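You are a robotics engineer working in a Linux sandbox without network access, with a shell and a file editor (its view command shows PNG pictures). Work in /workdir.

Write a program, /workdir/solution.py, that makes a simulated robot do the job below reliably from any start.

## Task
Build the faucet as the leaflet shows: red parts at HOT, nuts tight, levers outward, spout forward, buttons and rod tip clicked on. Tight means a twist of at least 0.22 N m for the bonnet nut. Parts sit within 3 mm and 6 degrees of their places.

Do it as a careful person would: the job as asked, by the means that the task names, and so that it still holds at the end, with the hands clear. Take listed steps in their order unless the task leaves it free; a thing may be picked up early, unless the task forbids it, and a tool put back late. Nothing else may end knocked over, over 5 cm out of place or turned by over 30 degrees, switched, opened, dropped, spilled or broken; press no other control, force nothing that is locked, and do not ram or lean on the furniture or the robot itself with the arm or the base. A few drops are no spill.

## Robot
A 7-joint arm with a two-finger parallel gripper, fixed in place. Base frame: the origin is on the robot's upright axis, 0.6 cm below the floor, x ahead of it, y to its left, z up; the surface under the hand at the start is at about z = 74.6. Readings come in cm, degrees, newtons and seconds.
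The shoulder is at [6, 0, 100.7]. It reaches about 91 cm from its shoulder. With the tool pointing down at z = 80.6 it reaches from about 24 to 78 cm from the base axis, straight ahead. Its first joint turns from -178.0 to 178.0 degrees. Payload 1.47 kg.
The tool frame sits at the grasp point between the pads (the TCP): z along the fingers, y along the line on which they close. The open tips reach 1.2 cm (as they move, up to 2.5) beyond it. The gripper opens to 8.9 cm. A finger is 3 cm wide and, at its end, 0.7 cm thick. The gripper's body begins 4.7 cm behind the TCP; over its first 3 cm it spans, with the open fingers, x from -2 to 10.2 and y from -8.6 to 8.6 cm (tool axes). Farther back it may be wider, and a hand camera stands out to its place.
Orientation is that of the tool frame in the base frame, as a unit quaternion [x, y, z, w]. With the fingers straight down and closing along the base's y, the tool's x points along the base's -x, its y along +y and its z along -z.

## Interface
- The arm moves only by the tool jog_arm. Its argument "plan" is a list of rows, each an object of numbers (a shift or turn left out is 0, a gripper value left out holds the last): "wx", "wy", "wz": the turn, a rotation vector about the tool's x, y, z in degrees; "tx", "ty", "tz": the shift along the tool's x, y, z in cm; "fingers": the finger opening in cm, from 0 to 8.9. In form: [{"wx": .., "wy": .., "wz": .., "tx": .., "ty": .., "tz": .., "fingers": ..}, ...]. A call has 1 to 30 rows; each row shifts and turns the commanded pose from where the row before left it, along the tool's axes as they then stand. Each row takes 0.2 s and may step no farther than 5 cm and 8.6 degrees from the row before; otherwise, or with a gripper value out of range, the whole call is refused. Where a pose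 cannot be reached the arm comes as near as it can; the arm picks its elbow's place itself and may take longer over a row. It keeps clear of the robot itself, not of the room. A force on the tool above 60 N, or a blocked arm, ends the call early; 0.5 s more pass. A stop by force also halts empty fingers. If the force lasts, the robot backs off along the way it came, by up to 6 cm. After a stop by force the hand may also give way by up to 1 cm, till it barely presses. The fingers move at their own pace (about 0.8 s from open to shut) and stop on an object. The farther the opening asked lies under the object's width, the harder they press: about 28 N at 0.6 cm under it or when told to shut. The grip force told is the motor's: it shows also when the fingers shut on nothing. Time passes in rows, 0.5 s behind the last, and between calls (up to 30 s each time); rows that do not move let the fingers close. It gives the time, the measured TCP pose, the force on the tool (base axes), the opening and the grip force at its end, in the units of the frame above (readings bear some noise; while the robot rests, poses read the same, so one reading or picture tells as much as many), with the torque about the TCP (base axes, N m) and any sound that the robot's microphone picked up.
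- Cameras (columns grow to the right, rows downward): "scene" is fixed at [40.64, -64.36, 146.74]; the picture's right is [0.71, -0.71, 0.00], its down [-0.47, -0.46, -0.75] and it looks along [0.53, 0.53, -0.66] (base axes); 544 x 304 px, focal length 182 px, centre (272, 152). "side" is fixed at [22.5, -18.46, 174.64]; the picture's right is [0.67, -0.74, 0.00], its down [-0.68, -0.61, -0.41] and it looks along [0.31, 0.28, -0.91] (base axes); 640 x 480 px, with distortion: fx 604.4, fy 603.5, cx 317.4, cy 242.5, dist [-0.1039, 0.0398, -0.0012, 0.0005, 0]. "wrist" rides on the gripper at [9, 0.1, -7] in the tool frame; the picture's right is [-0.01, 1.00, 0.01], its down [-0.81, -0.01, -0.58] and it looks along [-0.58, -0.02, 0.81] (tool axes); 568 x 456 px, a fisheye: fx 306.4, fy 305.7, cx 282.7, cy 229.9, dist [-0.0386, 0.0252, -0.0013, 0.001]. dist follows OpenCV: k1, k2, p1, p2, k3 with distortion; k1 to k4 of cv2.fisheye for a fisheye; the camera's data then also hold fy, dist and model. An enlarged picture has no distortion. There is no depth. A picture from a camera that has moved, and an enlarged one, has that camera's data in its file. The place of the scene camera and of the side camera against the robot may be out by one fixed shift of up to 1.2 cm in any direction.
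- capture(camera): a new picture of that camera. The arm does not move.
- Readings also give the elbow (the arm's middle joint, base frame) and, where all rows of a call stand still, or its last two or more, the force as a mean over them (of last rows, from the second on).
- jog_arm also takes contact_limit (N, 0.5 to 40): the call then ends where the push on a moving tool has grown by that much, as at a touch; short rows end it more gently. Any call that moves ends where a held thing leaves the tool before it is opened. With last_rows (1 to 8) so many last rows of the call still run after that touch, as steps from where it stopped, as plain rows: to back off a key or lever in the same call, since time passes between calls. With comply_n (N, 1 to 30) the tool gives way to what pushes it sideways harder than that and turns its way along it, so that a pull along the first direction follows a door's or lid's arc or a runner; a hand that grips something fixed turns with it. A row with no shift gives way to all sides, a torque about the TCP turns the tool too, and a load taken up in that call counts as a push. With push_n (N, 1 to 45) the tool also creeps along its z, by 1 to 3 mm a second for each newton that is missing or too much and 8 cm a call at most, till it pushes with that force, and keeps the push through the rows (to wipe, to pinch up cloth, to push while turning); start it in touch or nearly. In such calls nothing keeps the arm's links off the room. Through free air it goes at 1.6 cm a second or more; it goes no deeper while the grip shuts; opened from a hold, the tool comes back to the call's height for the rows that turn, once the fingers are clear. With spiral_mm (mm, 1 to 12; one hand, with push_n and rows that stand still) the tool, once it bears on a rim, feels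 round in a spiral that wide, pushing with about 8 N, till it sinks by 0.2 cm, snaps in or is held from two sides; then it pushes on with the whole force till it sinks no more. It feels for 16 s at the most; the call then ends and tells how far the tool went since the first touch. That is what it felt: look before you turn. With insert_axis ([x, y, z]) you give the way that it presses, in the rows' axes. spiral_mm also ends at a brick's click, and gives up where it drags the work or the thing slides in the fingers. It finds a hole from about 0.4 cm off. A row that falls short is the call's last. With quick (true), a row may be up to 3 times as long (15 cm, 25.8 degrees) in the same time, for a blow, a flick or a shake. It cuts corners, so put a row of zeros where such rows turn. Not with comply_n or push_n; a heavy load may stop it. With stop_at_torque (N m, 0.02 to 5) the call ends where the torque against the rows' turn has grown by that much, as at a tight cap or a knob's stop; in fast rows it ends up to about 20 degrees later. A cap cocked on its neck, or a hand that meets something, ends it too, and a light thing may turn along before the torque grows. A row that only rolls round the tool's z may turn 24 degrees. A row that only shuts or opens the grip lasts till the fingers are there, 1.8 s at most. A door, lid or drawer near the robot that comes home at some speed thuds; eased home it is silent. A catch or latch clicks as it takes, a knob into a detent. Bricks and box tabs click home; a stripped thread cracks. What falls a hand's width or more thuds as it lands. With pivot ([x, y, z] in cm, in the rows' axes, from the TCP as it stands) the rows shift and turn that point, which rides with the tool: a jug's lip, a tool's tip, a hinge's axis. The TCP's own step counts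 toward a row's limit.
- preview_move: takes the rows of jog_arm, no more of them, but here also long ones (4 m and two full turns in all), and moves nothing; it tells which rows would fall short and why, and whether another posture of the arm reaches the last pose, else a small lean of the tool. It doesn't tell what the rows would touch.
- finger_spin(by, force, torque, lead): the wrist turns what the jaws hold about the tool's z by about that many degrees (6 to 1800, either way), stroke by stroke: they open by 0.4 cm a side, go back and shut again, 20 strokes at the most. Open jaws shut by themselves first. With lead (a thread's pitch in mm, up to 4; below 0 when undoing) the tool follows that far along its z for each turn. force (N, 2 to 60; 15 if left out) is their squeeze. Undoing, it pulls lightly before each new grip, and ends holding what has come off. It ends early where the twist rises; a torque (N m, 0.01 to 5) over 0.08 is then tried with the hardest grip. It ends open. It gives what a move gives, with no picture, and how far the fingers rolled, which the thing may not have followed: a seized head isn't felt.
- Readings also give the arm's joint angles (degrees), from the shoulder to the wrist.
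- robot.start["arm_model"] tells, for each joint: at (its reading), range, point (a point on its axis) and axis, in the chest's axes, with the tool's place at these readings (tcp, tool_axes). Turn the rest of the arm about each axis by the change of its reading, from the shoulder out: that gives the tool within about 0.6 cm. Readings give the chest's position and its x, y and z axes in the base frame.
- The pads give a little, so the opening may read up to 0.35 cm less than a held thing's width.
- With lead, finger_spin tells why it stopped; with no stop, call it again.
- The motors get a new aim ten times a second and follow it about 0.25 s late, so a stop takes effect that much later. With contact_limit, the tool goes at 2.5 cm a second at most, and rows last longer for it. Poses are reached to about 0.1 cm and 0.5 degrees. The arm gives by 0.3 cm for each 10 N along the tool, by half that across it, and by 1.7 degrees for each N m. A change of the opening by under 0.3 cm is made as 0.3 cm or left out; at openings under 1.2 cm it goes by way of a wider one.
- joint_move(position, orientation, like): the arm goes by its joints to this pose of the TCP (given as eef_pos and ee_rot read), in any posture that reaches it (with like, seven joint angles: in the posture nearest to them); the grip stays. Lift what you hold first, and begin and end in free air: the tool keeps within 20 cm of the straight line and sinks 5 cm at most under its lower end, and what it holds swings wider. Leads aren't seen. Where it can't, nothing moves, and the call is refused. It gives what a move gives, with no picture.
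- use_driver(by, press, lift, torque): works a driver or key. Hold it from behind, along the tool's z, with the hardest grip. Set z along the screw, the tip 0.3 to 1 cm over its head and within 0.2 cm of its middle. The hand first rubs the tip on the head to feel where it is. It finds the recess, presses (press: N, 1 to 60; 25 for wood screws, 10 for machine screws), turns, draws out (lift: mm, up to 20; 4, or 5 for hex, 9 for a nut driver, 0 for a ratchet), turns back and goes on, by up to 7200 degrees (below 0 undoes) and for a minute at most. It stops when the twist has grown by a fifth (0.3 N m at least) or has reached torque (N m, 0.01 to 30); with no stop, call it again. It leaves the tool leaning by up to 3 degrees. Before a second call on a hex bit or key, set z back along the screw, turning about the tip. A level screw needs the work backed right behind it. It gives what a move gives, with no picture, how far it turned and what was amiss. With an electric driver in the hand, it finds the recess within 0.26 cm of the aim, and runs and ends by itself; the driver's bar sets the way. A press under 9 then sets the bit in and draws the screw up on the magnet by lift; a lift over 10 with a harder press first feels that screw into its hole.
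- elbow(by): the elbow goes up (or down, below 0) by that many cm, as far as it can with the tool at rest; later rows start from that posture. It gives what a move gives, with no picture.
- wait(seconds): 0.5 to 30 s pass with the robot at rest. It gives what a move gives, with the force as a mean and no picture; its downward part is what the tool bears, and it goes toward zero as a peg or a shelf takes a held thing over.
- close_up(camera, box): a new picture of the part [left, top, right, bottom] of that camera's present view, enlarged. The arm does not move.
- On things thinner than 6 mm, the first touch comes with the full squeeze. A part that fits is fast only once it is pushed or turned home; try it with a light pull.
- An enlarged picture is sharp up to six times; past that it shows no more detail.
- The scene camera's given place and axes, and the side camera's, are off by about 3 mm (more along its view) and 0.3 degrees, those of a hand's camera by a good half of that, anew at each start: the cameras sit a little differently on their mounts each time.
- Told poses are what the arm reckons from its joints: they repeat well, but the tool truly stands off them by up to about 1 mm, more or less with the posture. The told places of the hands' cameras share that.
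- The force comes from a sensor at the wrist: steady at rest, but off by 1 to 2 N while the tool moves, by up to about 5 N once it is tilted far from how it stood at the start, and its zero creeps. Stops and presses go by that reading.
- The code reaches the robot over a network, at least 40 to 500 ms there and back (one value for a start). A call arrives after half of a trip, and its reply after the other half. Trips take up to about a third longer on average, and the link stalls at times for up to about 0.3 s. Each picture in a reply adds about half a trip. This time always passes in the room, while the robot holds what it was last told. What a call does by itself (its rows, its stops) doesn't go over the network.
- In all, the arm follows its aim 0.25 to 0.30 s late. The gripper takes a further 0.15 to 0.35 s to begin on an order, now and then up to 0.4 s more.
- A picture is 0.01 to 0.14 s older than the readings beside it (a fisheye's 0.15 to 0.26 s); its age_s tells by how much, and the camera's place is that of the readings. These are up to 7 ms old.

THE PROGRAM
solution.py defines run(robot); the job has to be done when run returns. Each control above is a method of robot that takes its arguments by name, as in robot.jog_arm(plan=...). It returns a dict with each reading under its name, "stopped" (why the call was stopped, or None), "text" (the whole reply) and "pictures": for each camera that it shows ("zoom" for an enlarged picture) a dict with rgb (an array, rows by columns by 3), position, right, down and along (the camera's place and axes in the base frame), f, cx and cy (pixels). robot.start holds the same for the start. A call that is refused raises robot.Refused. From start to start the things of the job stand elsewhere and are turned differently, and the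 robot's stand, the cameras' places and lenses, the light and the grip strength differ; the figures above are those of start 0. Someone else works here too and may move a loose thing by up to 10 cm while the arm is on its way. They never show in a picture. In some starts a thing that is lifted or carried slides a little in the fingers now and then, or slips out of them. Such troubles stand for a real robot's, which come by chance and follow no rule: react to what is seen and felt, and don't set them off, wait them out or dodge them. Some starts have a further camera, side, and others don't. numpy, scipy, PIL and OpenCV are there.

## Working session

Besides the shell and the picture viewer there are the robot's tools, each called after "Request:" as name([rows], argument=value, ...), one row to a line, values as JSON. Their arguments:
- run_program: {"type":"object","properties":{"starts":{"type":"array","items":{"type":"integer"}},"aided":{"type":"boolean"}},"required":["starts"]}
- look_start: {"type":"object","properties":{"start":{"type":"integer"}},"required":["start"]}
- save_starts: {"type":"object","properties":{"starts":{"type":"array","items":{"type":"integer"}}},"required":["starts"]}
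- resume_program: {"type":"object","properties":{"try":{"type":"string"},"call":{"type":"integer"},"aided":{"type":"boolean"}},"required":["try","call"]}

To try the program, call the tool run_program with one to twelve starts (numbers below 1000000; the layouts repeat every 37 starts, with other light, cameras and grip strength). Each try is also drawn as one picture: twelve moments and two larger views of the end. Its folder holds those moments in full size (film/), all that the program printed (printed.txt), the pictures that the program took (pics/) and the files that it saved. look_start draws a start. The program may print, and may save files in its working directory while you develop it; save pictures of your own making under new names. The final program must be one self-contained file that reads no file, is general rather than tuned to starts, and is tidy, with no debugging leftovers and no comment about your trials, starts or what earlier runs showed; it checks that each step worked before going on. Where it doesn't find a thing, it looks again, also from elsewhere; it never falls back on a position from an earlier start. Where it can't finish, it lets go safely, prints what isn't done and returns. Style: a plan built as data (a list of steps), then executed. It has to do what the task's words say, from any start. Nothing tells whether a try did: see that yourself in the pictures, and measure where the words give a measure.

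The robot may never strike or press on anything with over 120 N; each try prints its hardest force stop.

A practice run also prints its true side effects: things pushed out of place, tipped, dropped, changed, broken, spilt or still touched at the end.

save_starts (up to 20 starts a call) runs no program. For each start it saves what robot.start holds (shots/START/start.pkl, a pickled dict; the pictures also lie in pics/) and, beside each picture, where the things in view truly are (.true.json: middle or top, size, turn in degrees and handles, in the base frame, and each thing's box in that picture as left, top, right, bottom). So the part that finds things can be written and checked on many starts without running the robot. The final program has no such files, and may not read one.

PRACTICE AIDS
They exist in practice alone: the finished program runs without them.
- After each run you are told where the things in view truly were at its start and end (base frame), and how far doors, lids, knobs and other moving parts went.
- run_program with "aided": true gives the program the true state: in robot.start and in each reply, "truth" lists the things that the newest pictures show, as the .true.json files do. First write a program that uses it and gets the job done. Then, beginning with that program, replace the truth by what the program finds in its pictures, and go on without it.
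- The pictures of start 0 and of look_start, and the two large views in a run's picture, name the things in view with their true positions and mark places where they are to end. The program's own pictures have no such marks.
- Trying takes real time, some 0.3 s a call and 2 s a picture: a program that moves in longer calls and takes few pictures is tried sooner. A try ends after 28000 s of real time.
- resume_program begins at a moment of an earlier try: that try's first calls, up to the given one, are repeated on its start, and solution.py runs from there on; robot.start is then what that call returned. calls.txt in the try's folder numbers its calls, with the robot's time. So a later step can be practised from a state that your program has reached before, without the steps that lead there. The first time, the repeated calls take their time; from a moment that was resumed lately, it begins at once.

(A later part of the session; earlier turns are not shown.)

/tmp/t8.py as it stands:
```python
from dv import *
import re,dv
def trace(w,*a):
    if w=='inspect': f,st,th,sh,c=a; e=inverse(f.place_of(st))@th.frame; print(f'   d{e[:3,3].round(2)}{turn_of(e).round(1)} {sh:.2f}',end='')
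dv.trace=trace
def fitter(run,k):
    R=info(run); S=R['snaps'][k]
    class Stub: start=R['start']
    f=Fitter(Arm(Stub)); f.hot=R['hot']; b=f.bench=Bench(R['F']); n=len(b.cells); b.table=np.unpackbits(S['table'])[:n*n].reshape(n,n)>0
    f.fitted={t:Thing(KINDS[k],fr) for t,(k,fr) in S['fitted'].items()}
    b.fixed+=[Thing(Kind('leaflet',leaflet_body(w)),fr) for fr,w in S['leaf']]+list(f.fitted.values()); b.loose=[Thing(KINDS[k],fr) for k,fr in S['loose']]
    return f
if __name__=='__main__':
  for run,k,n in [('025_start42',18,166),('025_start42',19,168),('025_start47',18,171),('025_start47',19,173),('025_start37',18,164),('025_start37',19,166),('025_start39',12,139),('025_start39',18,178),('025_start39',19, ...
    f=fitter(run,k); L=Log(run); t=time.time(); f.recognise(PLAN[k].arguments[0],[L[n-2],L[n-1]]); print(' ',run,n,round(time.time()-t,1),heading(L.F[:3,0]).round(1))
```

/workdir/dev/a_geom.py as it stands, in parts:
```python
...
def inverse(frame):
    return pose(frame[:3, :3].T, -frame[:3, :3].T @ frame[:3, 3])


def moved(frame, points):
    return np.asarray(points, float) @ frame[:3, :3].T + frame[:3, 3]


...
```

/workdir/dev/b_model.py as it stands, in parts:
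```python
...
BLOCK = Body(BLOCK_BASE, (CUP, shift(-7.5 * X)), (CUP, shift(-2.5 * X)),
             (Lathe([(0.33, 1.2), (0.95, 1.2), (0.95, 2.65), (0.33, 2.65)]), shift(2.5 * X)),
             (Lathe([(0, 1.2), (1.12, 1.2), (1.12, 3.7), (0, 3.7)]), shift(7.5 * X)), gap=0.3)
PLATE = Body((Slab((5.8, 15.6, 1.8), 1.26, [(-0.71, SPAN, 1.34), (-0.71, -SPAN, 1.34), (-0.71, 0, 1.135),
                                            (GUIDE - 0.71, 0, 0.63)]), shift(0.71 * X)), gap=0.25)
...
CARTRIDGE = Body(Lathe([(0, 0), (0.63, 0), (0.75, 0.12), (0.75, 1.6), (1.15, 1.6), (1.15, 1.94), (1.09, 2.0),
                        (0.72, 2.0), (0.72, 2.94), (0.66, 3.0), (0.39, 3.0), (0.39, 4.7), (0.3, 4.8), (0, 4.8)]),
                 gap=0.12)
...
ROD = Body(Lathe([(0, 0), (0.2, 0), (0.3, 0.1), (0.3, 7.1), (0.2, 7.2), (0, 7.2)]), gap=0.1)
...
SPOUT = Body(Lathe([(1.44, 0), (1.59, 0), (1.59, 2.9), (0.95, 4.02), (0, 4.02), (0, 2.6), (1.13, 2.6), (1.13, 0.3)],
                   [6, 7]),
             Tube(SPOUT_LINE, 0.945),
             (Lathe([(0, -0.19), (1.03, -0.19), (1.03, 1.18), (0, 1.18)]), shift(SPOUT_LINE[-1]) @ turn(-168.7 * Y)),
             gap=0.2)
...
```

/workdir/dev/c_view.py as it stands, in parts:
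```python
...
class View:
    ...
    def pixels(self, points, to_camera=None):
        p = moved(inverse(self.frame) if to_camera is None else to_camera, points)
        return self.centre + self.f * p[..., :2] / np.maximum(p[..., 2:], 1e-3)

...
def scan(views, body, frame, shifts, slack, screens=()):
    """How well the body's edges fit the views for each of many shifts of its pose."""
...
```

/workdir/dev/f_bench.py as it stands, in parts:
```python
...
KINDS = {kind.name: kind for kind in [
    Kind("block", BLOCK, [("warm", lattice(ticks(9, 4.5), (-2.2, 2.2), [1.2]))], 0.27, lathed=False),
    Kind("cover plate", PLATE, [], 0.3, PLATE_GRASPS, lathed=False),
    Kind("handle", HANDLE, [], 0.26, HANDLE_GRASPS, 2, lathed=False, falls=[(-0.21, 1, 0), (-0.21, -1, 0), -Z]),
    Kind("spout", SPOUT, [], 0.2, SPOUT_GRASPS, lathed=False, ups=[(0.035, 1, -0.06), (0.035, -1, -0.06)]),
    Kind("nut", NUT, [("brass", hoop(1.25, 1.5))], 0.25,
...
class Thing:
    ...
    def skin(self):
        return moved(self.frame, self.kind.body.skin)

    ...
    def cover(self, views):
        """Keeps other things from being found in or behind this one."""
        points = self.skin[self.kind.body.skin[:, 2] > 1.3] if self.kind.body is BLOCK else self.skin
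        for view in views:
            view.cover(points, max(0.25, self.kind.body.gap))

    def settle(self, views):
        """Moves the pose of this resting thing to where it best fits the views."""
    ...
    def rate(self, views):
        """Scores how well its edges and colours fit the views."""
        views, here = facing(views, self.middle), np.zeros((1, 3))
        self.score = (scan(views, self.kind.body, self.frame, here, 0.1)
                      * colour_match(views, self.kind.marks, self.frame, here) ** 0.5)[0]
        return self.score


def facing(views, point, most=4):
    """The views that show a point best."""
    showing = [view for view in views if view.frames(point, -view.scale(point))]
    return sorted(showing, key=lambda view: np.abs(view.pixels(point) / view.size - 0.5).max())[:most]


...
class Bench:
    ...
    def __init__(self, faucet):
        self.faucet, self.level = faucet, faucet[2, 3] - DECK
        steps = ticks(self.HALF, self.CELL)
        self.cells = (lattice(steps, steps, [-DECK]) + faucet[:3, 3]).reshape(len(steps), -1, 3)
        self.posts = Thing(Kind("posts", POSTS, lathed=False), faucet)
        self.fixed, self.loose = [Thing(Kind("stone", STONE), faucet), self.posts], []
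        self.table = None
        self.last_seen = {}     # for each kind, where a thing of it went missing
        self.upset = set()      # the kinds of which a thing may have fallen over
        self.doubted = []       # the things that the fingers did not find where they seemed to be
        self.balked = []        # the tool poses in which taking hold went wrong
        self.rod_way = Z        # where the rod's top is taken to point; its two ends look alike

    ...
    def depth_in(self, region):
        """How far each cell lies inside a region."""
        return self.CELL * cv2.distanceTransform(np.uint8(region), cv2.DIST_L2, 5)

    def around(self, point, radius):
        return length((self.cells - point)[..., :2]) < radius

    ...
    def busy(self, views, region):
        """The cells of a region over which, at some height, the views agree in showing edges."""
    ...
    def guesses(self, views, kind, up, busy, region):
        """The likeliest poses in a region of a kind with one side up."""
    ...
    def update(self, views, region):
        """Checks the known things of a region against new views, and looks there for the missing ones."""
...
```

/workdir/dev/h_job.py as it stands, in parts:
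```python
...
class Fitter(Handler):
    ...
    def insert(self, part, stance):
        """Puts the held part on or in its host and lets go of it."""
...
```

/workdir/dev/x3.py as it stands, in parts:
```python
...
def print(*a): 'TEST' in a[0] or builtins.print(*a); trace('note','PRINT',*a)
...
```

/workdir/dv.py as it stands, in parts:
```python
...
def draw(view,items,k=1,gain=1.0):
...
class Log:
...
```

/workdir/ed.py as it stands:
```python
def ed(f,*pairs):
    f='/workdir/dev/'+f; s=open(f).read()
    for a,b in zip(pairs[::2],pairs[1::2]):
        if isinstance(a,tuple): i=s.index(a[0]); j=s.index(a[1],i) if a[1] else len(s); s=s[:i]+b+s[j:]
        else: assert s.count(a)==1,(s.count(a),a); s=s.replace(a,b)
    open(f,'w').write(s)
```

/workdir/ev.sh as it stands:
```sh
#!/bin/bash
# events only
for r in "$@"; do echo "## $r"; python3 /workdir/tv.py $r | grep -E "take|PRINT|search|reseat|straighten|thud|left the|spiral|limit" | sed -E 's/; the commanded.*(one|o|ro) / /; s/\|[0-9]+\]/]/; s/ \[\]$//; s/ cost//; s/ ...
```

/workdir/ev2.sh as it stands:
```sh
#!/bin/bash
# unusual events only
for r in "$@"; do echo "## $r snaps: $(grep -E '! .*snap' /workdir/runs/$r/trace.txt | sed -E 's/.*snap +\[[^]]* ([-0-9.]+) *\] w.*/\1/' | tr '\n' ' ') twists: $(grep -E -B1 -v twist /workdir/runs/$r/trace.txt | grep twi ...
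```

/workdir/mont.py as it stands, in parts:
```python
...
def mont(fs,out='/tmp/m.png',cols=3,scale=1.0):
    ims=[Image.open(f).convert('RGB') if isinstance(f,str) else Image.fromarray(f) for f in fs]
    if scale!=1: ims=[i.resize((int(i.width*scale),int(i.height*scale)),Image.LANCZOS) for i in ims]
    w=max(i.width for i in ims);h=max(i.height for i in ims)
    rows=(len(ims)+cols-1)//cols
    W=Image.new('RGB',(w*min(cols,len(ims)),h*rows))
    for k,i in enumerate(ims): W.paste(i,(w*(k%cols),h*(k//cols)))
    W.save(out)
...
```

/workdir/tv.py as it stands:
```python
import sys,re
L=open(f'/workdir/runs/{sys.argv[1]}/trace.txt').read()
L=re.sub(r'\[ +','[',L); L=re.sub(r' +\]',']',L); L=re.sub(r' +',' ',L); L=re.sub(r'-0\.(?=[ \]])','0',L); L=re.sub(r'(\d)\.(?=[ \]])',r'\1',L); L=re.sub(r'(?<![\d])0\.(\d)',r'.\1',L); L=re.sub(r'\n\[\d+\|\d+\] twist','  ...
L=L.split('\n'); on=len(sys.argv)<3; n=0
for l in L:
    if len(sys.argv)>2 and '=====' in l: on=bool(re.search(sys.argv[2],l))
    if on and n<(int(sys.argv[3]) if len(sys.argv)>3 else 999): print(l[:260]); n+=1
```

Request:
run_program(starts=[12,13,14,15,16,17,18])

```text
start 12: the program ran to its end; ended at 2938 s after 2047 calls; force stops 0; side effects: none; picture: runs/040_start12/film.png
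truly, at the start (base frame, cm): cover plate middle [37.3, 28.1, 75.0], turned 139.0 degrees; valve seat middle [54.0, 33.0, 74.8], turned 122.0 degrees; hot cartridge middle [64.0, 48.6, 76.5], turned -44.0 degrees; faucet handle middle [0.3, 61.8, 77.2], turned 25.0 degrees; valve seat middle [59.8, 34.3, 74.8], turned 48.0 degrees; cold cartridge middle [23.4, 45.6, 75.1], turned 56.0 degrees; faucet handle middle [39.3, 57.8, 77.2], turned -62.0 degrees; spout ring middle [63.9, 23.9, 74.5], turned 31.0 degrees; spout middle [81.0, 33.8, 75.4], turned 87.0 degrees; lift rod middle [64.6, 36.6, 78.9], turned -44.0 degrees; bonnet nut middle [27.6, 41.5, 74.9], turned -153.0 degrees; hot index button middle [23.9, 50.5, 74.9], turned -60.0 degrees; bonnet nut middle [19.9, 67.9, 74.9], turned 60.0 degrees; cold index button middle [56.7, 27.0, 74.9], turned -108.0 degrees; lift rod tip middle [27.1, 65.8, 75.0], turned 53.0 degrees
truly, at the end (base frame, cm): cover plate middle [38.8, 48.5, 78.0], turned -39.0 degrees; valve seat middle [34.4, 51.2, 79.0], turned 146.0 degrees; hot cartridge middle [34.4, 51.2, 82.1], turned -22.0 degrees; faucet handle middle [44.4, 43.3, 82.1], turned -36.0 degrees; valve seat middle [42.4, 44.8, 79.0], turned 41.0 degrees; cold cartridge middle [42.4, 44.8, 82.1], turned -90.0 degrees; faucet handle middle [32.4, 52.8, 82.1], turned 141.0 degrees; spout ring middle [38.4, 48.0, 79.3], turned 94.0 degrees; spout middle [35.8, 44.8, 85.9], turned -38.0 degrees; lift rod middle [40.0, 50.0, 80.7], turned -23.0 degrees; bonnet nut middle [34.4, 51.2, 81.3], turned -155.0 degrees; hot index button middle [34.3, 51.2, 85.4], turned -173.0 degrees; bonnet nut middle [42.3, 44.8, 81.3], turned 64.0 degrees; cold index button middle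 [42.4, 44.8, 85.4], turned -117.0 degrees; lift rod tip middle [40.0, 50.0, 84.2], turned 15.0 degrees; parts block middle [62.5, 39.7, 76.0], turned -35.0 degrees
COLD cartridge: the handle is no longer where it was
done

start 13: the program ran to its end; ended at 3254 s after 2440 calls; force stops 0; side effects: none; picture: runs/040_start13/film.png
truly, at the start (base frame, cm): cover plate middle [15.8, 58.0, 74.9], turned -28.0 degrees; valve seat middle [44.9, 10.6, 74.7], turned -120.0 degrees; hot cartridge middle [38.5, 22.0, 75.0], turned 83.0 degrees; faucet handle middle [61.0, 36.0, 77.1], turned -99.0 degrees; valve seat middle [48.8, 71.3, 74.7], turned 73.0 degrees; cold cartridge middle [47.0, 15.2, 76.4], turned -46.0 degrees; faucet handle middle [46.3, 51.9, 77.1], turned -152.0 degrees; spout ring middle [51.1, 18.0, 74.4], turned 90.0 degrees; spout middle [81.6, 7.2, 75.3], turned 98.0 degrees; lift rod middle [71.2, 15.8, 78.8], turned 156.0 degrees; bonnet nut middle [28.4, 35.9, 74.8], turned -51.0 degrees; hot index button middle [63.4, 11.9, 74.8], turned -86.0 degrees; bonnet nut middle [31.1, 45.5, 74.8], turned 102.0 degrees; cold index button middle [53.2, 23.9, 74.8], turned 23.0 degrees; lift rod tip middle [37.1, 60.6, 74.9], turned -91.0 degrees
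truly, at the end (base frame, cm): cover plate middle [45.7, 37.4, 77.9], turned -48.0 degrees; valve seat middle [41.8, 40.8, 78.9], turned -94.0 degrees; hot cartridge middle [41.8, 40.8, 82.0], turned -153.0 degrees; faucet handle middle [50.4, 31.3, 82.0], turned -48.0 degrees; valve seat middle [48.6, 33.2, 78.9], turned 54.0 degrees; cold cartridge middle [48.6, 33.2, 82.0], turned -19.0 degrees; faucet handle middle [40.1, 42.7, 82.0], turned 132.0 degrees; spout ring middle [45.2, 37.0, 79.2], turned 118.0 degrees; spout middle [42.2, 34.3, 85.8], turned -48.0 degrees; lift rod middle [47.1, 38.7, 80.6], turned -176.0 degrees; bonnet nut middle [48.6, 33.2, 81.2], turned -43.0 degrees; hot index button middle [41.8, 40.8, 85.3], turned -30.0 degrees; bonnet nut middle [41.8, 40.8, 81.2], turned 101.0 degrees; cold index button middle [48.7, 33.2, 85.3], turned 124.0 degrees; lift rod tip middle [47.1, 38.7, 84.1], turned -124.0 degrees; parts block middle [70.2, 19.0, 75.9], turned -51.0 degrees
HOT bonnet nut: the nut is no longer where it was
HOT handle: the part slipped out of the fingers
HOT handle: the part slipped out of the fingers
done

start 14: the program ran to its end; ended at 2325 s after 1541 calls; force stops 0; side effects: none; picture: runs/040_start14/film.png
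truly, at the start (base frame, cm): cover plate middle [36.9, 2.1, 75.9], turned 114.0 degrees; valve seat middle [42.6, -22.0, 75.7], turned 122.0 degrees; hot cartridge middle [68.0, 1.9, 77.3], turned -175.0 degrees; faucet handle middle [62.4, 22.6, 78.1], turned 95.0 degrees; valve seat middle [41.6, -11.2, 75.7], turned 52.0 degrees; cold cartridge middle [47.6, -28.5, 77.3], turned 56.0 degrees; faucet handle middle [35.1, 37.6, 78.1], turned -17.0 degrees; spout ring middle [33.4, 16.3, 75.4], turned -6.0 degrees; spout middle [61.3, -35.8, 76.3], turned -12.0 degrees; lift rod middle [62.5, -14.4, 79.8], turned -43.0 degrees; bonnet nut middle [41.2, -25.9, 75.8], turned 65.0 degrees; hot index button middle [32.9, -14.7, 75.8], turned 160.0 degrees; bonnet nut middle [46.5, 20.2, 75.8], turned -23.0 degrees; cold index button middle [52.9, 20.2, 75.8], turned 30.0 degrees; lift rod tip middle [44.5, 26.1, 75.9], turned -51.0 degrees; parts block middle [60.4, -14.8, 76.8], turned -65.0 degrees
truly, at the end (base frame, cm): cover plate middle [49.6, 6.2, 78.9], turned -85.0 degrees; valve seat middle [49.3, 1.1, 79.9], turned -138.0 degrees; hot cartridge middle [48.5, 11.3, 83.0], turned -126.0 degrees; faucet handle middle [48.3, 13.8, 83.0], turned 94.0 degrees; valve seat middle [48.5, 11.2, 79.9], turned 82.0 degrees; cold cartridge middle [49.4, 1.1, 83.0], turned 88.0 degrees; faucet handle middle [49.6, -1.5, 83.0], turned -86.0 degrees; spout ring middle [48.9, 6.2, 80.2], turned -50.0 degrees; spout middle [44.9, 5.8, 86.7], turned -85.0 degrees; lift rod middle [51.4, 6.4, 81.6], turned -25.0 degrees; bonnet nut middle [49.3, 1.1, 82.2], turned 71.0 degrees; hot index button middle [48.5, 11.3, 86.3], turned -121.0 degrees; bonnet nut middle [48.5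, 11.2, 82.2], turned -39.0 degrees; cold index button middle [49.4, 1.0, 86.3], turned 65.0 degrees; lift rod tip middle [51.3, 6.3, 85.1], turned -60.0 degrees; parts block middle [60.4, -14.8, 76.8], turned -65.0 degrees
spout ring: the part slipped out of the fingers
COLD handle: the part slipped out of the fingers
HOT button: the red button is no longer where it was
done

start 15: the program ran to its end; ended at 2010 s after 1621 calls; force stops 0; side effects: none; picture: runs/040_start15/film.png
truly, at the start (base frame, cm): cover plate middle [41.1, 31.4, 75.4], turned -10.0 degrees; valve seat middle [65.6, 15.0, 75.2], turned 76.0 degrees; hot cartridge middle [61.6, 19.8, 76.9], turned 129.0 degrees; faucet handle middle [18.5, 66.2, 77.7], turned 60.0 degrees; valve seat middle [69.1, 15.1, 75.2], turned 32.0 degrees; cold cartridge middle [66.5, 40.8, 76.9], turned 1.0 degrees; faucet handle middle [39.9, 55.7, 77.7], turned 46.0 degrees; spout ring middle [33.7, 50.9, 75.0], turned 52.0 degrees; spout middle [83.3, 24.1, 76.7], turned -142.0 degrees; lift rod middle [80.0, 21.2, 79.3], turned -39.0 degrees; bonnet nut middle [25.0, 39.9, 75.3], turned 151.0 degrees; hot index button middle [67.1, 10.2, 75.3], turned -102.0 degrees; bonnet nut middle [55.4, 25.9, 75.3], turned -157.0 degrees; cold index button middle [53.4, 55.1, 75.3], turned 145.0 degrees; lift rod tip middle [27.4, 57.1, 75.4], turned -170.0 degrees
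truly, at the end (base frame, cm): cover plate middle [51.5, 40.0, 78.4], turned -43.0 degrees; valve seat middle [47.3, 43.0, 79.4], turned 126.0 degrees; hot cartridge middle [47.3, 43.0, 82.6], turned 161.0 degrees; faucet handle middle [56.5, 34.2, 82.6], turned -44.0 degrees; valve seat middle [54.7, 36.0, 79.4], turned 67.0 degrees; cold cartridge middle [54.7, 36.0, 82.6], turned 2.0 degrees; faucet handle middle [45.5, 44.9, 82.6], turned 135.0 degrees; spout ring middle [51.0, 39.5, 79.8], turned 54.0 degrees; spout middle [48.2, 36.5, 86.3], turned -43.0 degrees; lift rod middle [52.8, 41.4, 81.1], turned -7.0 degrees; bonnet nut middle [54.7, 36.0, 81.7], turned -167.0 degrees; hot index button middle [47.3, 43.1, 85.9], turned -33.0 degrees; bonnet nut middle [47.3, 43.0, 81.7], turned -32.0 degrees; cold index button middle [54.7, 36.0, 85.9], turned -123.0 degrees; lift rod tip middle [52.8, 41.4, 84.7], turned 146.0 degrees; parts block middle [78.1, 22.8, 76.4], turned -39.0 degrees
COLD handle: the handle is no longer where it was
COLD handle: the part slipped out of the fingers
done

start 16: the program ran to its end; ended at 2077 s after 1613 calls; force stops 0; side effects: none; picture: runs/040_start16/film.png
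truly, at the start (base frame, cm): cover plate middle [32.5, 57.1, 75.0], turned -114.0 degrees; valve seat middle [16.5, 49.8, 74.8], turned -99.0 degrees; hot cartridge middle [64.8, 30.5, 75.1], turned -170.0 degrees; faucet handle middle [6.6, 62.5, 77.3], turned 124.0 degrees; valve seat middle [22.1, 54.7, 74.8], turned -170.0 degrees; cold cartridge middle [63.4, 47.5, 76.5], turned -74.0 degrees; faucet handle middle [34.0, 74.8, 77.3], turned -153.0 degrees; spout ring middle [49.6, 53.5, 74.6], turned 172.0 degrees; spout middle [72.1, 20.1, 75.4], turned -175.0 degrees; lift rod middle [72.5, 28.1, 78.9], turned -98.0 degrees; bonnet nut middle [50.8, 24.3, 74.9], turned -58.0 degrees; hot index button middle [23.9, 41.7, 74.9], turned 119.0 degrees; bonnet nut middle [26.2, 30.7, 74.9], turned 71.0 degrees; cold index button middle [54.8, 15.8, 74.9], turned 139.0 degrees; lift rod tip middle [33.2, 33.7, 75.0], turned 111.0 degrees
truly, at the end (base frame, cm): cover plate middle [41.4, 42.4, 78.0], turned -42.0 degrees; valve seat middle [44.8, 38.5, 79.0], turned -112.0 degrees; hot cartridge middle [37.3, 45.4, 82.1], turned -31.0 degrees; faucet handle middle [46.7, 36.8, 82.1], turned -42.0 degrees; valve seat middle [37.3, 45.3, 79.0], turned 166.0 degrees; cold cartridge middle [44.9, 38.5, 82.1], turned -72.0 degrees; faucet handle middle [35.4, 47.1, 82.2], turned 138.0 degrees; spout ring middle [41.0, 41.9, 79.4], turned 178.0 degrees; spout middle [38.3, 38.9, 85.9], turned -42.0 degrees; lift rod middle [42.8, 43.9, 80.7], turned -80.0 degrees; bonnet nut middle [44.8, 38.5, 81.3], turned -69.0 degrees; hot index button middle [37.3, 45.4, 85.4], turned 137.0 degrees; bonnet nut middle [37.3, 45.3, 81.3], turned 101.0 degrees; cold index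 button middle [44.9, 38.5, 85.5], turned 142.0 degrees; lift rod tip middle [42.8, 43.9, 84.2], turned 41.0 degrees; parts block middle [71.8, 32.2, 76.0], turned -39.0 degrees
HOT bonnet nut: the nut is no longer where it was
done

start 17: the program ran to its end; ended at 4931 s after 2843 calls; force stops 0; side effects: none; picture: runs/040_start17/film.png
truly, at the start (base frame, cm): cover plate middle [19.7, 35.3, 75.0], turned -60.0 degrees; valve seat middle [33.2, 22.7, 74.8], turned 88.0 degrees; hot cartridge middle [22.8, 38.4, 75.0], turned 39.0 degrees; faucet handle middle [11.9, 48.0, 77.2], turned 113.0 degrees; valve seat middle [2.1, 58.0, 74.8], turned 106.0 degrees; cold cartridge middle [35.2, 14.8, 76.5], turned -165.0 degrees; faucet handle middle [20.0, 65.3, 77.2], turned -9.0 degrees; spout ring middle [46.5, 11.5, 74.5], turned -90.0 degrees; spout middle [60.6, 22.5, 75.4], turned -25.0 degrees; lift rod middle [58.2, 33.7, 78.9], turned -143.0 degrees; bonnet nut middle [15.9, 51.1, 74.9], turned -38.0 degrees; hot index button middle [7.7, 38.8, 74.9], turned 140.0 degrees; bonnet nut middle [15.7, 60.4, 74.9], turned 162.0 degrees; cold index button middle [26.9, 24.3, 74.9], turned -59.0 degrees; lift rod tip middle [42.2, 29.2, 75.0], turned 10.0 degrees
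truly, at the end (base frame, cm): cover plate middle [29.4, 44.7, 78.0], turned -39.0 degrees; valve seat middle [32.9, 40.9, 79.0], turned 91.0 degrees; hot cartridge middle [25.0, 47.4, 82.1], turned -13.0 degrees; faucet handle middle [34.8, 39.2, 82.1], turned -40.0 degrees; valve seat middle [25.0, 47.4, 79.0], turned 72.0 degrees; cold cartridge middle [32.9, 40.9, 82.1], turned -144.0 degrees; faucet handle middle [23.0, 49.0, 82.1], turned 140.0 degrees; spout ring middle [28.9, 44.2, 79.3], turned -56.0 degrees; spout middle [26.3, 41.0, 85.9], turned -40.0 degrees; lift rod middle [30.6, 46.1, 80.7], turned 166.0 degrees; bonnet nut middle [25.0, 47.4, 81.3], turned -110.0 degrees; hot index button middle [25.0, 47.4, 85.4], turned 147.0 degrees; bonnet nut middle [32.8, 40.9, 81.3], turned 165.0 degrees; cold index button middle [32.9, 40.9, 85.4], turned -98.0 degrees; lift rod tip middle [30.6, 46.1, 84.2], turned 71.0 degrees; parts block middle [50.9, 39.8, 76.0], turned 35.0 degrees
cover plate: the fingers met something on the way to the cover plate
cover plate: the fingers met something on the way to the cover plate
cover plate: the cover plate can't be taken in a way that fits
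lift rod: the part slipped out of the fingers
lift rod: the rod is not where it seemed to be
HOT handle: the part slipped out of the fingers
done

start 18: the program ran to its end; ended at 1665 s after 1437 calls; force stops 0; side effects: none; picture: runs/040_start18/film.png
truly, at the start (base frame, cm): cover plate middle [33.6, 12.9, 74.1], turned -61.0 degrees; valve seat middle [28.7, -17.5, 73.9], turned -58.0 degrees; hot cartridge middle [66.5, -13.3, 75.6], turned -138.0 degrees; faucet handle middle [47.4, 39.2, 76.4], turned -101.0 degrees; valve seat middle [42.1, -7.3, 73.9], turned -114.0 degrees; cold cartridge middle [36.0, -11.4, 75.6], turned 130.0 degrees; faucet handle middle [60.2, 23.7, 76.4], turned 146.0 degrees; spout ring middle [55.5, 9.7, 73.7], turned -63.0 degrees; spout middle [52.1, -25.1, 74.5], turned 10.0 degrees; lift rod middle [55.1, -14.5, 78.0], turned 178.0 degrees; bonnet nut middle [40.8, -1.9, 74.0], turned -37.0 degrees; hot index button middle [30.3, 39.5, 74.0], turned 94.0 degrees; bonnet nut middle [34.9, 31.3, 74.0], turned -38.0 degrees; cold index button middle [43.1, 31.6, 74.0], turned 107.0 degrees; lift rod tip middle [55.8, 40.6, 74.1], turned 133.0 degrees; parts block middle [54.6, -9.5, 75.1], turned -84.0 degrees
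truly, at the end (base frame, cm): cover plate middle [45.9, 11.1, 77.1], turned -86.0 degrees; hot cartridge middle [44.8, 16.2, 81.3], turned -105.0 degrees; faucet handle middle [45.7, 3.4, 81.3], turned -86.0 degrees; valve seat middle [44.8, 16.1, 78.1], turned -94.0 degrees; cold cartridge middle [45.5, 6.0, 81.3], turned 149.0 degrees; faucet handle middle [44.6, 18.7, 81.3], turned 94.0 degrees; spout ring middle [45.1, 11.1, 78.5], turned -90.0 degrees; spout middle [41.1, 10.8, 85.0], turned -86.0 degrees; lift rod middle [47.7, 11.2, 79.8], turned -163.0 degrees; bonnet nut middle [45.5, 6.0, 80.4], turned 84.0 degrees; hot index button middle [44.8, 16.2, 84.6], turned 83.0 degrees; bonnet nut middle [44.8, 16.1, 80.4], turned -47.0 degrees; cold index button middle [45.5, 5.9, 84.6], turned 21.0 degrees; lift rod tip middle [47.7, 11.2, 83.4], turned 123.0 degrees; parts block middle [54.6, -9.2, 75.1], turned -84.0 degrees
spout: the part slipped out of the fingers
done
```

```bash
cd /workdir; ./ev2.sh $(ls runs | grep ^040); ./ev.sh 040_start17 | head -70
```

```text
## 040_start12 snaps: 9.8 26.8 14.9  twists: 0.27 0.45 
[55] search blue cartridge
[87] P COLD cartridge: the handle is no longer where it was
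[90] search blue cartridge
## 040_start13 snaps: 8.5 18.9 16.9  twists: 0.45 0.26 
[52] search red cartridge
[139] P HOT bonnet nut: the nut is no longer where it was
[205] ! jog_arm stopped in row 5: the held thing left the tool; the commande thud [.3 -.2 1.9] w 2.72 before [.3 -.1 1.2
[205] P HOT handle: the part slipped out of the fingers
[240] ! joint_move the held thing left the tool; the commanded pose is now the [0 -.7 3.2] w .37 before [.4 -.7 2] [.02 
[240] P HOT handle: the part slipped out of the fingers
## 040_start14 snaps: 16.1 9.3 8.5  twists: 0.30 0.26 
[105] ! joint_move the held thing left the tool; the commanded pose is now the [-.3 -.3 .5] w .0 before [-.4 -.4 .3] [-.
[105] P spout ring: the part slipped out of the fingers
[138] ! joint_move the held thing left the tool; the commanded pose is now the [-.3 -.2 0] w 2.55 before [-.3 -.5 -1.3] 
[138] P COLD handle: the part slipped out of the fingers
[165] P HOT button: the red button is no longer where it was
## 040_start15 snaps: 41. 30.1 37.  twists: 0.31 0.44 
[142] P COLD handle: the handle is no longer where it was
[149] ! joint_move the held thing left the tool; the commanded pose is now the thud [1.3 -.8 1.7] w 1.72 before [1.2 -.7
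[149] P COLD handle: the part slipped out of the fingers
## 040_start16 snaps: 35.3 24.2 29.5  twists: 0.27 0.36 
[47] search red cartridge
[100] P HOT bonnet nut: the nut is no longer where it was
## 040_start17 snaps: 9.8 22.7 27.6  twists: 0.32 0.32 
[28] P cover plate: the fingers met something on the way to the cover plate
[37] search cover plate
[81] P cover plate: the cover plate can't be taken in a way that fits
[86] search cover plate
[112] take spout sc.37 s0 @[1.7 -38.9 -1.7] .8+.2+.2 lean75 to[23 -51 -1] ['rod']
[119] search cover plate
[157] search red cartridge
[189] spiral left .03 at[.21 5.13 2.63] F[-2 -4 51]
[221] search rod
[255] ! joint_move the held thing left the tool; the commanded pose is now the [-.1 -.2 -.5] w .0 before [-.1 -.1 -1.9] 
[255] P lift rod: the part slipped out of the fingers
[260] search rod
[287] P lift rod: the rod is not where it seemed to be
[348] ! joint_move the held thing left the tool; the commanded pose is now the [-.1 .4 -.3] w .0 before [-.6 .2 -.3] [-.
[348] P HOT handle: the part slipped out of the fingers
## 040_start18 snaps: 36.7 22.3 27.8  twists: 0.31 0.40 
[39] spiral left -.10 at[-.05 5.06 3.5] F[-1 -1 8]
[113] ! joint_move the held thing left the tool; the commanded pose is now the [-.1 -.8 -.1] w .0 before [.5 -.4 -1.7] [
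[113] P spout: the part slipped out of the fingers
## 040_start17
[27] take cover plate sc.56 s0 @[-12.7 1.5 -2.1] .0+.1+3.4 lean0 to[0 0 0]
[28] P the fingers met something on the way to the cover plate
[33] take cover plate sc.57 s0 @[-12.7 1.5 -2.1] .0+.5+3.5 lean0 to[0 0 0]
[34] P the fingers met something on the way to the cover plate
[37] search cover plate
[60] take cover plate sc.32 s0 @[11 -23.1 -2.2] .0+2.3+.1 lean9 to[6 -24 -3]
[62] take cover plate sc.31 s0 @[8 -24.6 -2.5] 1.3+1.9+.1 lean5 to[5 -24 -3]
[66] take cover plate sc.35 s0 @[5.9 -23.6 -2.2] .0+.1+.1 lean17 to[3 -21 -3]
[68] take cover plate sc.35 s0 @[3.1 -22.5 -2] .0+.0+.0 lean18 to[0 -21 -3]
[70] search cover plate
[75] take cover plate sc.31 s0 @[0 -21.8 -2.5] 3.4+.8+.1 lean8 to[1 -17 -3]
[77] take cover plate sc.32 s0 @[0 -18.6 -2.6] 3.4+1.5+.6 lean7 to[-1 -15 -3]
[81] take cover plate sc.30 s0 @[-.3 -18.6 -2.5] 4.4+2.2+4.4 lean8 to[-2 -22 -3]
[81] P the cover plate can't be taken in a way that fits
[86] search cover plate
[112] take spout sc.37 s0 @[1.7 -38.9 -1.7] .8+.2+.2 lean75 to[23 -51 -1] ['rod']
[119] search cover plate
[121] take handle sc.57 s0 @[10.6 20.4 .2] .0+.6+.4 lean0 to[-6 45 -3]
[127] search cover plate
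[129] take handle sc.57 s0 @[-7.9 15.6 .2] .0+.6+.4 lean0 to[-9 -53 -3]
[137] take cover plate sc.58 s0 @[-12.7 1.5 -2.1] 2.5+.2+.6 lean0 to[0 0 0]
[145] take seat sc.64 s0 @[-6.4 29.5 -2.3] .0+.0+2.3 lean0 to[0 5 4]
[152] take seat sc.66 s0 @[-13.8 -16.9 -2.4] .0+.0+2.3 lean0 to[0 -5 4]
[157] search red cartridge
[180] take red cartridge sc.53 s2 @[-8.3 1 -2.1] 5.0+3.3+.1 lean90 to[-6 25 -2]
[185] take red cartridge sc.54 s1 @[-7.8 27.2 -1.7] 1.5+5.8+.9 lean15 to[0 5 3]
[189] spiral left .03 at[.21 5.13 2.63] F[-2 -4 51]
[193] take blue cartridge sc.52 s0 @[-18.5 -23.5 -.7] .0+.2+.2 lean0 to[0 -5 3]
[201] take nut sc.57 s0 @[-2.9 14.4 -2.2] .0+.0+.7 lean0 to[0 5 4]
[211] take nut sc.59 s0 @[4.1 20.6 -2.2] .0+.0+.4 lean0 to[0 -5 4]
[221] search rod
[253] take spout sc.36 s0 @[1.7 -38.9 -1.7] .0+.2+.2 lean90 to[-1 31 -1]
[255] ! joint_move the held thing left the tool; the commanded pose is now the [-.1 -.2 -.5] w .0 before [-.1 -.1 -1.9] 
[255] P the part slipped out of the fingers
[260] search rod
[287] take rod sc.31 s1 @[1.5 -11 -2.7] 3.4+.9+.2 lean90 to[7 -14 -3]
[287] P the rod is not where it seemed to be
[292] take rod sc.34 s1 @[6.3 -27.2 -2.8] .0+4.5+.1 lean90 to[11 -27 -3]
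[294] take rod sc.37 s1 @[8.8 -24.6 -2.9] .0+.0+.0 lean90 to[14 -24 -3]
[298] take rod sc.28 s1 @[4.6 -15.8 -2.8] 1.3+4.2+.0 lean90 to[11 -18 -3]
[300] take rod sc.26 s1 @[8.7 -16 -2.8] .0+4.1+.0 lean90 to[15 -16 -3]
[304] take rod sc.30 s1 @[5.2 -17.4 -2.9] 5.6+4.8+.5 lean92 to[7 -22 -3]
[308] take rod sc.29 s1 @[5.2 -17.4 -2.8] .0+4.5+.2 lean90 to[7 -22 -3]
[312] take rod sc.50 s1 @[.6 -30.3 -2.7] 7.9+.6+4.2 lean90 to[3 0 0]
[320] take rod tip sc.58 s0 @[-7 -22.6 -2.1] .0+.0+.4 lean0 to[3 0 6]
[330] take ring sc.59 s0 @[-13.9 -34.4 -2.6] .0+.0+4.0 lean0 to[0 0 3]
[338] take spout sc.45 s0 @[-3.3 25 -1.7] 1.4+.4+4.9 lean90 to[0 0 3]
[346] take handle sc.55 s0 @[-3.5 46.2 .2] .0+.4+.4 lean0 to[-6 28 -3]
[348] ! joint_move the held thing left the tool; the commanded pose is now the [-.1 .4 -.3] w .0 before [-.6 .2 -.3] [-.
[348] P the part slipped out of the fingers
[353] take handle sc.47 s1 @[-1 34.4 -1.5] 6.5+3.2+4.8 lean60 to[-6 -29 -3]
[358] take handle sc.56 s0 @[-4.2 -30.9 .1] .8+.7+.8 lean15 to[0 5 2]
[366] take handle sc.55 s0 @[-7.8 -55.5 .2] .8+.8+.9 lean15 to[0 -5 2]
[374] take red button sc.56 s0 @[-17.6 13 -2.2] .0+.0+1.7 lean0 to[0 5 8]
[384] take blue button sc.64 s0 @[-16.5 -11 -2.2] .0+.0+1.7 lean0 to[0 -5 8]
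[400] PRINT done
```

View /workdir/runs/040_start17/film.png

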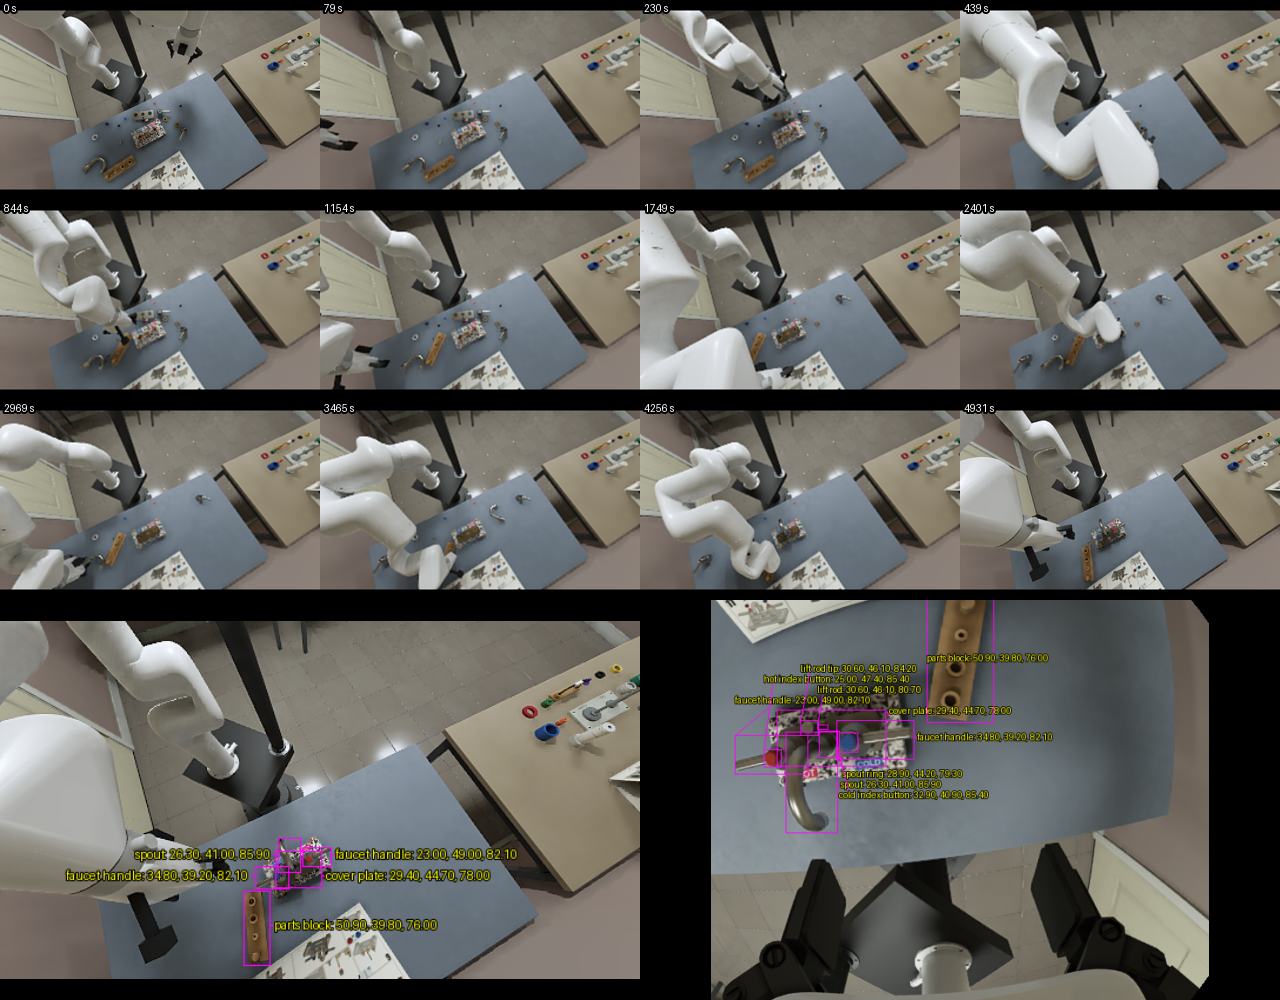

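```bash
cd /workdir && cat scores.py; ./py scores.py 039; grep -n "class Slab" -A42 dev/a_geom.py
```

```text
import os,re,sys,collections
D=collections.defaultdict(list); S=collections.defaultdict(list)
for r in sorted(os.listdir('runs')):
    if r<sys.argv[1] or not os.path.exists(f'runs/{r}/trace.txt'): continue
    for sec in open(f'runs/{r}/trace.txt').read().split('=====')[1:]:
        w=sec.split('\n')[0].split(); name=w[-4] if w[1]!='final' else 'f'+w[0]
        I=re.findall(r'inspect.* ([.\d]+) col([.\d]+)',sec)
        if I: D[name].append(round(float(I[-1][0])*float(I[-1][1])**.5,2))
        for k,s in re.findall(r'take (.*?) sc([.\d]+)',sec):
            if float(s)>0: S[k.split()[-1]].append(float(s))
for k,v in D.items(): print('inspect',k,sorted(v)[:6],max(v))
for k,v in S.items(): print('take',k,sorted(v)[:6],max(v))
inspect plate [0.52, 0.62, 0.65, 0.66, 0.67, 0.68] 0.71
inspect cartridge [0.33, 0.36, 0.42, 0.42, 0.42, 0.44] 0.54
inspect nut [0.49, 0.5, 0.5, 0.55, 0.56, 0.56] 0.7
inspect rod [0.51, 0.52, 0.53, 0.56, 0.58, 0.6] 0.7
inspect tip [0.54, 0.6, 0.67, 0.67, 0.67, 0.69] 0.82
inspect ring [0.37, 0.38, 0.38, 0.42, 0.44, 0.44] 0.55
inspect spout [0.47, 0.48, 0.49, 0.51, 0.52, 0.53] 0.56
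inspect handle [0.51, 0.52, 0.53, 0.56, 0.57, 0.57] 0.69
inspect button [0.55, 0.68, 0.68, 0.69, 0.73, 0.73] 0.88
inspect f16 [0.55, 0.61, 0.65, 0.65, 0.67, 0.69] 0.82
inspect f17 [0.47, 0.47, 0.47, 0.48, 0.49, 0.5] 0.54
inspect f18 [0.6, 0.6, 0.61, 0.62, 0.63, 0.64] 0.71
inspect f19 [0.56, 0.58, 0.59, 0.6, 0.62, 0.63] 0.71
take plate [0.3, 0.31, 0.31, 0.32, 0.32, 0.35] 0.65
take seat [0.59, 0.61, 0.61, 0.61, 0.62, 0.62] 0.68
take cartridge [0.45, 0.46, 0.46, 0.5, 0.5, 0.51] 0.57
take nut [0.53, 0.55, 0.56, 0.57, 0.57, 0.57] 0.62
take rod [0.26, 0.28, 0.29, 0.3, 0.31, 0.34] 0.56
take tip [0.47, 0.49, 0.53, 0.54, 0.54, 0.55] 0.62
take ring [0.29, 0.56, 0.57, 0.57, 0.58, 0.58] 0.6
take spout [0.28, 0.3, 0.32, 0.33, 0.34, 0.34] 0.45
take handle [0.44, 0.45, 0.45, 0.45, 0.45, 0.46] 0.59
take button [0.5, 0.56, 0.56, 0.57, 0.57, 0.58] 0.66
140:class Slab:
141-    """A plate from z = 0 up, with rounded corners and with holes given as (x, y, radius)."""
142-
143-    def __init__(self, size, corner=0.0, holes=()):
144-        self.core = np.array(size[:2]) / 2 - corner
145-        self.height, self.corner, self.holes = size[2], corner, holes
146-
147-    def contains(self, p, margin=0.02):
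148-        beyond = np.abs(p[..., :2]) - self.core
149-        outside = length(np.maximum(beyond, 0)) + np.minimum(beyond.max(-1), 0)
150-        inside = (outside < self.corner - margin) & (p[..., 2] > margin) & (p[..., 2] < self.height - margin)
151-        for x, y, radius in self.holes:
152-            inside &= np.hypot(p[..., 0] - x, p[..., 1] - y) > radius + margin
153-        return inside
154-
155-    def edges(self, eye, gap):
156-        (a, b), r = self.core, self.corner
157-        for z in (0, self.height):
158-            for s in (-1, 1):
159-                yield straight_edge([-a, s * (b + r), z], [a, s * (b + r), z], gap)
160-                yield straight_edge([s * (a + r), -b, z], [s * (a + r), b, z], gap)
161-            if r > 0:
162-                ring = circle(4 * max(1, int(1.6 * r / gap)))
163-                yield ring * r + np.sign(ring) * [a, b, 0] + z * Z, np.cross(Z, ring)
164-            for x, y, radius in self.holes:
165-                ring = circle(max(8, int(8 * radius / gap)))
166-                yield ring * radius + [x, y, z], np.cross(Z, ring)
167-        for signs in lattice((-1, 1), (-1, 1), [0]):
168-            centre = signs * [a, b, 0]
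169-            for side in (-1, 1):
170-                out = side * unit(np.cross(Z, eye - centre))
171-                if (out * signs >= 0).all():
172-                    yield straight_edge(centre + r * out, centre + r * out + self.height * Z, gap / 2)
173-
174-    def skin(self, gap):
175-        a, b = self.core + self.corner
176-        spans = ((-a, a), (-b, b), (0, self.height))
177-        points = lattice(*[np.linspace(lo, hi, int((hi - lo) / gap) + 2) for lo, hi in spans])
178-        return points[self.contains(points, -0.01) & ~self.contains(points, 0.6 * gap)]
179-
180-
181-class Tube:
182-    """A round tube along a centre line."""
```

```bash
cd /workdir && nproc && free -g | head -2 && python3 - <<'E'
from ed import ed
ed('f_bench.py',
'''        points = self.skin[self.kind.body.skin[:, 2] > 1.3] if self.kind.body is BLOCK else self.skin
''','''        x, y, z = np.abs(self.kind.body.skin.T)
        points = self.skin[(x > 9.9) | (y > 2.9) | (z > 1.3)] if self.kind.body is BLOCK else self.skin
''',
'''        self.upset = set()      # the kinds of which a thing may have fallen over
''','''        self.upset = {kind for kind in KINDS.values() if kind.body is CARTRIDGE}    # may have fallen over
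''')
E
cat > /tmp/t11.py <<'E'
import sys; sys.path.insert(0,'/tmp')
from t8 import *
import re
run=sys.argv[1]; L=Log(run); f=fitter(run,1); b=f.bench; F=b.faucet
n=int(re.search(r'\[(\d+)\|\d+\] faucet',open(f'/workdir/runs/{run}/trace.txt').read())[1])
views=[v for v in (L[i] for i in range(n-18,n)) if v.opening>8 and v.f<700]
b.loose=[]; t0=time.time(); region=b.table & b.around(f.arm.linkage.shoulder,96)
b.update(views,region); out=f'{run} {len(views)} {time.time()-t0:.0f}s n={len(b.loose)} '+' '.join(f'{t.kind.name[:5]}s{t.side}:{t.score:.2f}' for t in b.loose if t.kind.body in(CARTRIDGE,ROD,SPOUT,PLATE))+' FALSE'
inner=region&(b.depth_in(b.table)>.8); busy=b.busy(views,b.table&(b.depth_in(~region)<11))
for kind in list(KINDS.values())[1:]:
    c=[Thing(kind,fr).settle(views) for up in kind.sides for fr in b.guesses(views,kind,up,busy,inner)]
    c=[t for t in c if t.rate(views)>.8*kind.least]
    if c: t=max(c,key=lambda t:t.score); out+=f' {kind.name[:6]}s{t.side}:{t.score:.2f}{"!" if t.score>kind.least else ""}@{moved(inverse(F),t.middle).round().astype(int).tolist()}'
print(out)
E
ls runs | grep -E "^0(39|40)" | OMP_NUM_THREADS=1 OPENBLAS_NUM_THREADS=1 timeout 560 xargs -P 4 -n1 ./py /tmp/t11.py
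```

```text
2
               total        used        free      shared  buff/cache   available
Mem:               3           0           3           0           0           3
039_start80 18 119s n=16 covers0:0.57 spouts0:0.42 red cs0:0.35 blue s0:0.35 rods0:0.43 FALSE cover s0:0.29@[-12, -6, -3] spouts0:0.23!@[11, -33, -3] seats1:0.33!@[5, -11, -2] rod tis0:0.19@[-11, -29, -2] rods1:0.49!@[21, -34, -3]
039_start81 18 123s n=16 covers0:0.65 spouts0:0.36 blue s0:0.40 red cs0:0.37 rods0:0.57 FALSE cover s0:0.41!@[-12, -2, -3] spouts0:0.25!@[17, -42, -2] seats1:0.27@[20, -5, -2] rods1:0.49!@[11, -34, -3]
039_start79 18 123s n=16 covers0:0.60 spouts0:0.36 red cs0:0.37 blue s0:0.33 rods0:0.50 FALSE cover s0:0.47!@[-15, 10, -3] spouts0:0.21!@[23, -50, -2] seats1:0.26@[18, -53, -2] rods1:0.50!@[7, -30, -3]
039_start77 18 167s n=16 covers0:0.61 spouts0:0.35 red cs0:0.47 blue s0:0.38 rods0:0.43 FALSE spouts0:0.21!@[5, -28, -1] seats0:0.31!@[-13, 22, -2] rod tis0:0.22!@[14, -9, -1] rods1:0.51!@[15, -13, -3]
```

```bash
cd /workdir && pkill -f t11.py; cat > /tmp/t12.py <<'E'
import sys; sys.path.insert(0,'/tmp')
from t8 import *
import re
ims=[]
for run,items in [('039_start79',[('rod',[7,-30,-3]),('cover plate',[-15,10,-3])]),('039_start77',[('rod',[15,-13,-3])]),('039_start80',[('seat',[5,-11,-2])])]:
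    L=Log(run); f=fitter(run,1); b=f.bench; F=b.faucet
    n=int(re.search(r'\[(\d+)\|\d+\] faucet',open(f'/workdir/runs/{run}/trace.txt').read())[1])
    allv=[L[i] for i in range(n-18,n)]
    for name,p in items:
        p=moved(F,p); views=facing(allv,p); kind=KINDS[name]
        for t in b.fixed+b.loose: t.cover(views)
        region=b.around(p,4); busy=b.busy(views,b.table&(b.depth_in(~region)<11))
        c=[Thing(kind,fr).settle(views) for up in kind.sides for fr in b.guesses(views,kind,up,busy,region)]
        t=max(c,key=lambda t:t.rate(views)); print(run,name,t.score,moved(inverse(F),t.middle),[scan([v],kind.body,t.frame,np.zeros((1,3)),.1)[0].round(2) for v in views])
        v=views[0]; u=v.pixels(t.middle).astype(int); 
        for im in (draw(v,[(kind.body,t.frame)],2),cv2.resize(np.where((v.backdrop<900)[...,None],v.rgb//2+[0,60,0],v.rgb).astype('uint8'),None,fx=2,fy=2)):
            im=np.pad(im,((200,200),(200,200),(0,0))); ims.append(im[2*u[1]+20:2*u[1]+380,2*u[0]+20:2*u[0]+380])
mont(ims,cols=4,scale=1)
E
time ./py /tmp/t12.py
```

```text
039_start79 rod 0.5083985926682556 [  7.519 -29.472  -2.825] [np.float64(0.36), np.float64(0.33), np.float64(0.29), np.float64(0.38)]
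039_start79 cover plate 0.4739899687097368 [-14.785  10.207  -3.272] [np.float64(0.21), np.float64(0.22), np.float64(0.29), np.float64(0.34)]
039_start77 rod 0.5084957086522849 [ 15.448 -13.126  -2.76 ] [np.float64(0.3), np.float64(0.37), np.float64(0.28), np.float64(0.39)]
039_start80 seat 0.3195391609836743 [  3.198 -10.58   -2.244] [np.float64(0.26), np.float64(0.31), np.float64(0.12), np.float64(0.0)]
real	0m7.562s
user	0m7.181s
sys	0m0.327s
```

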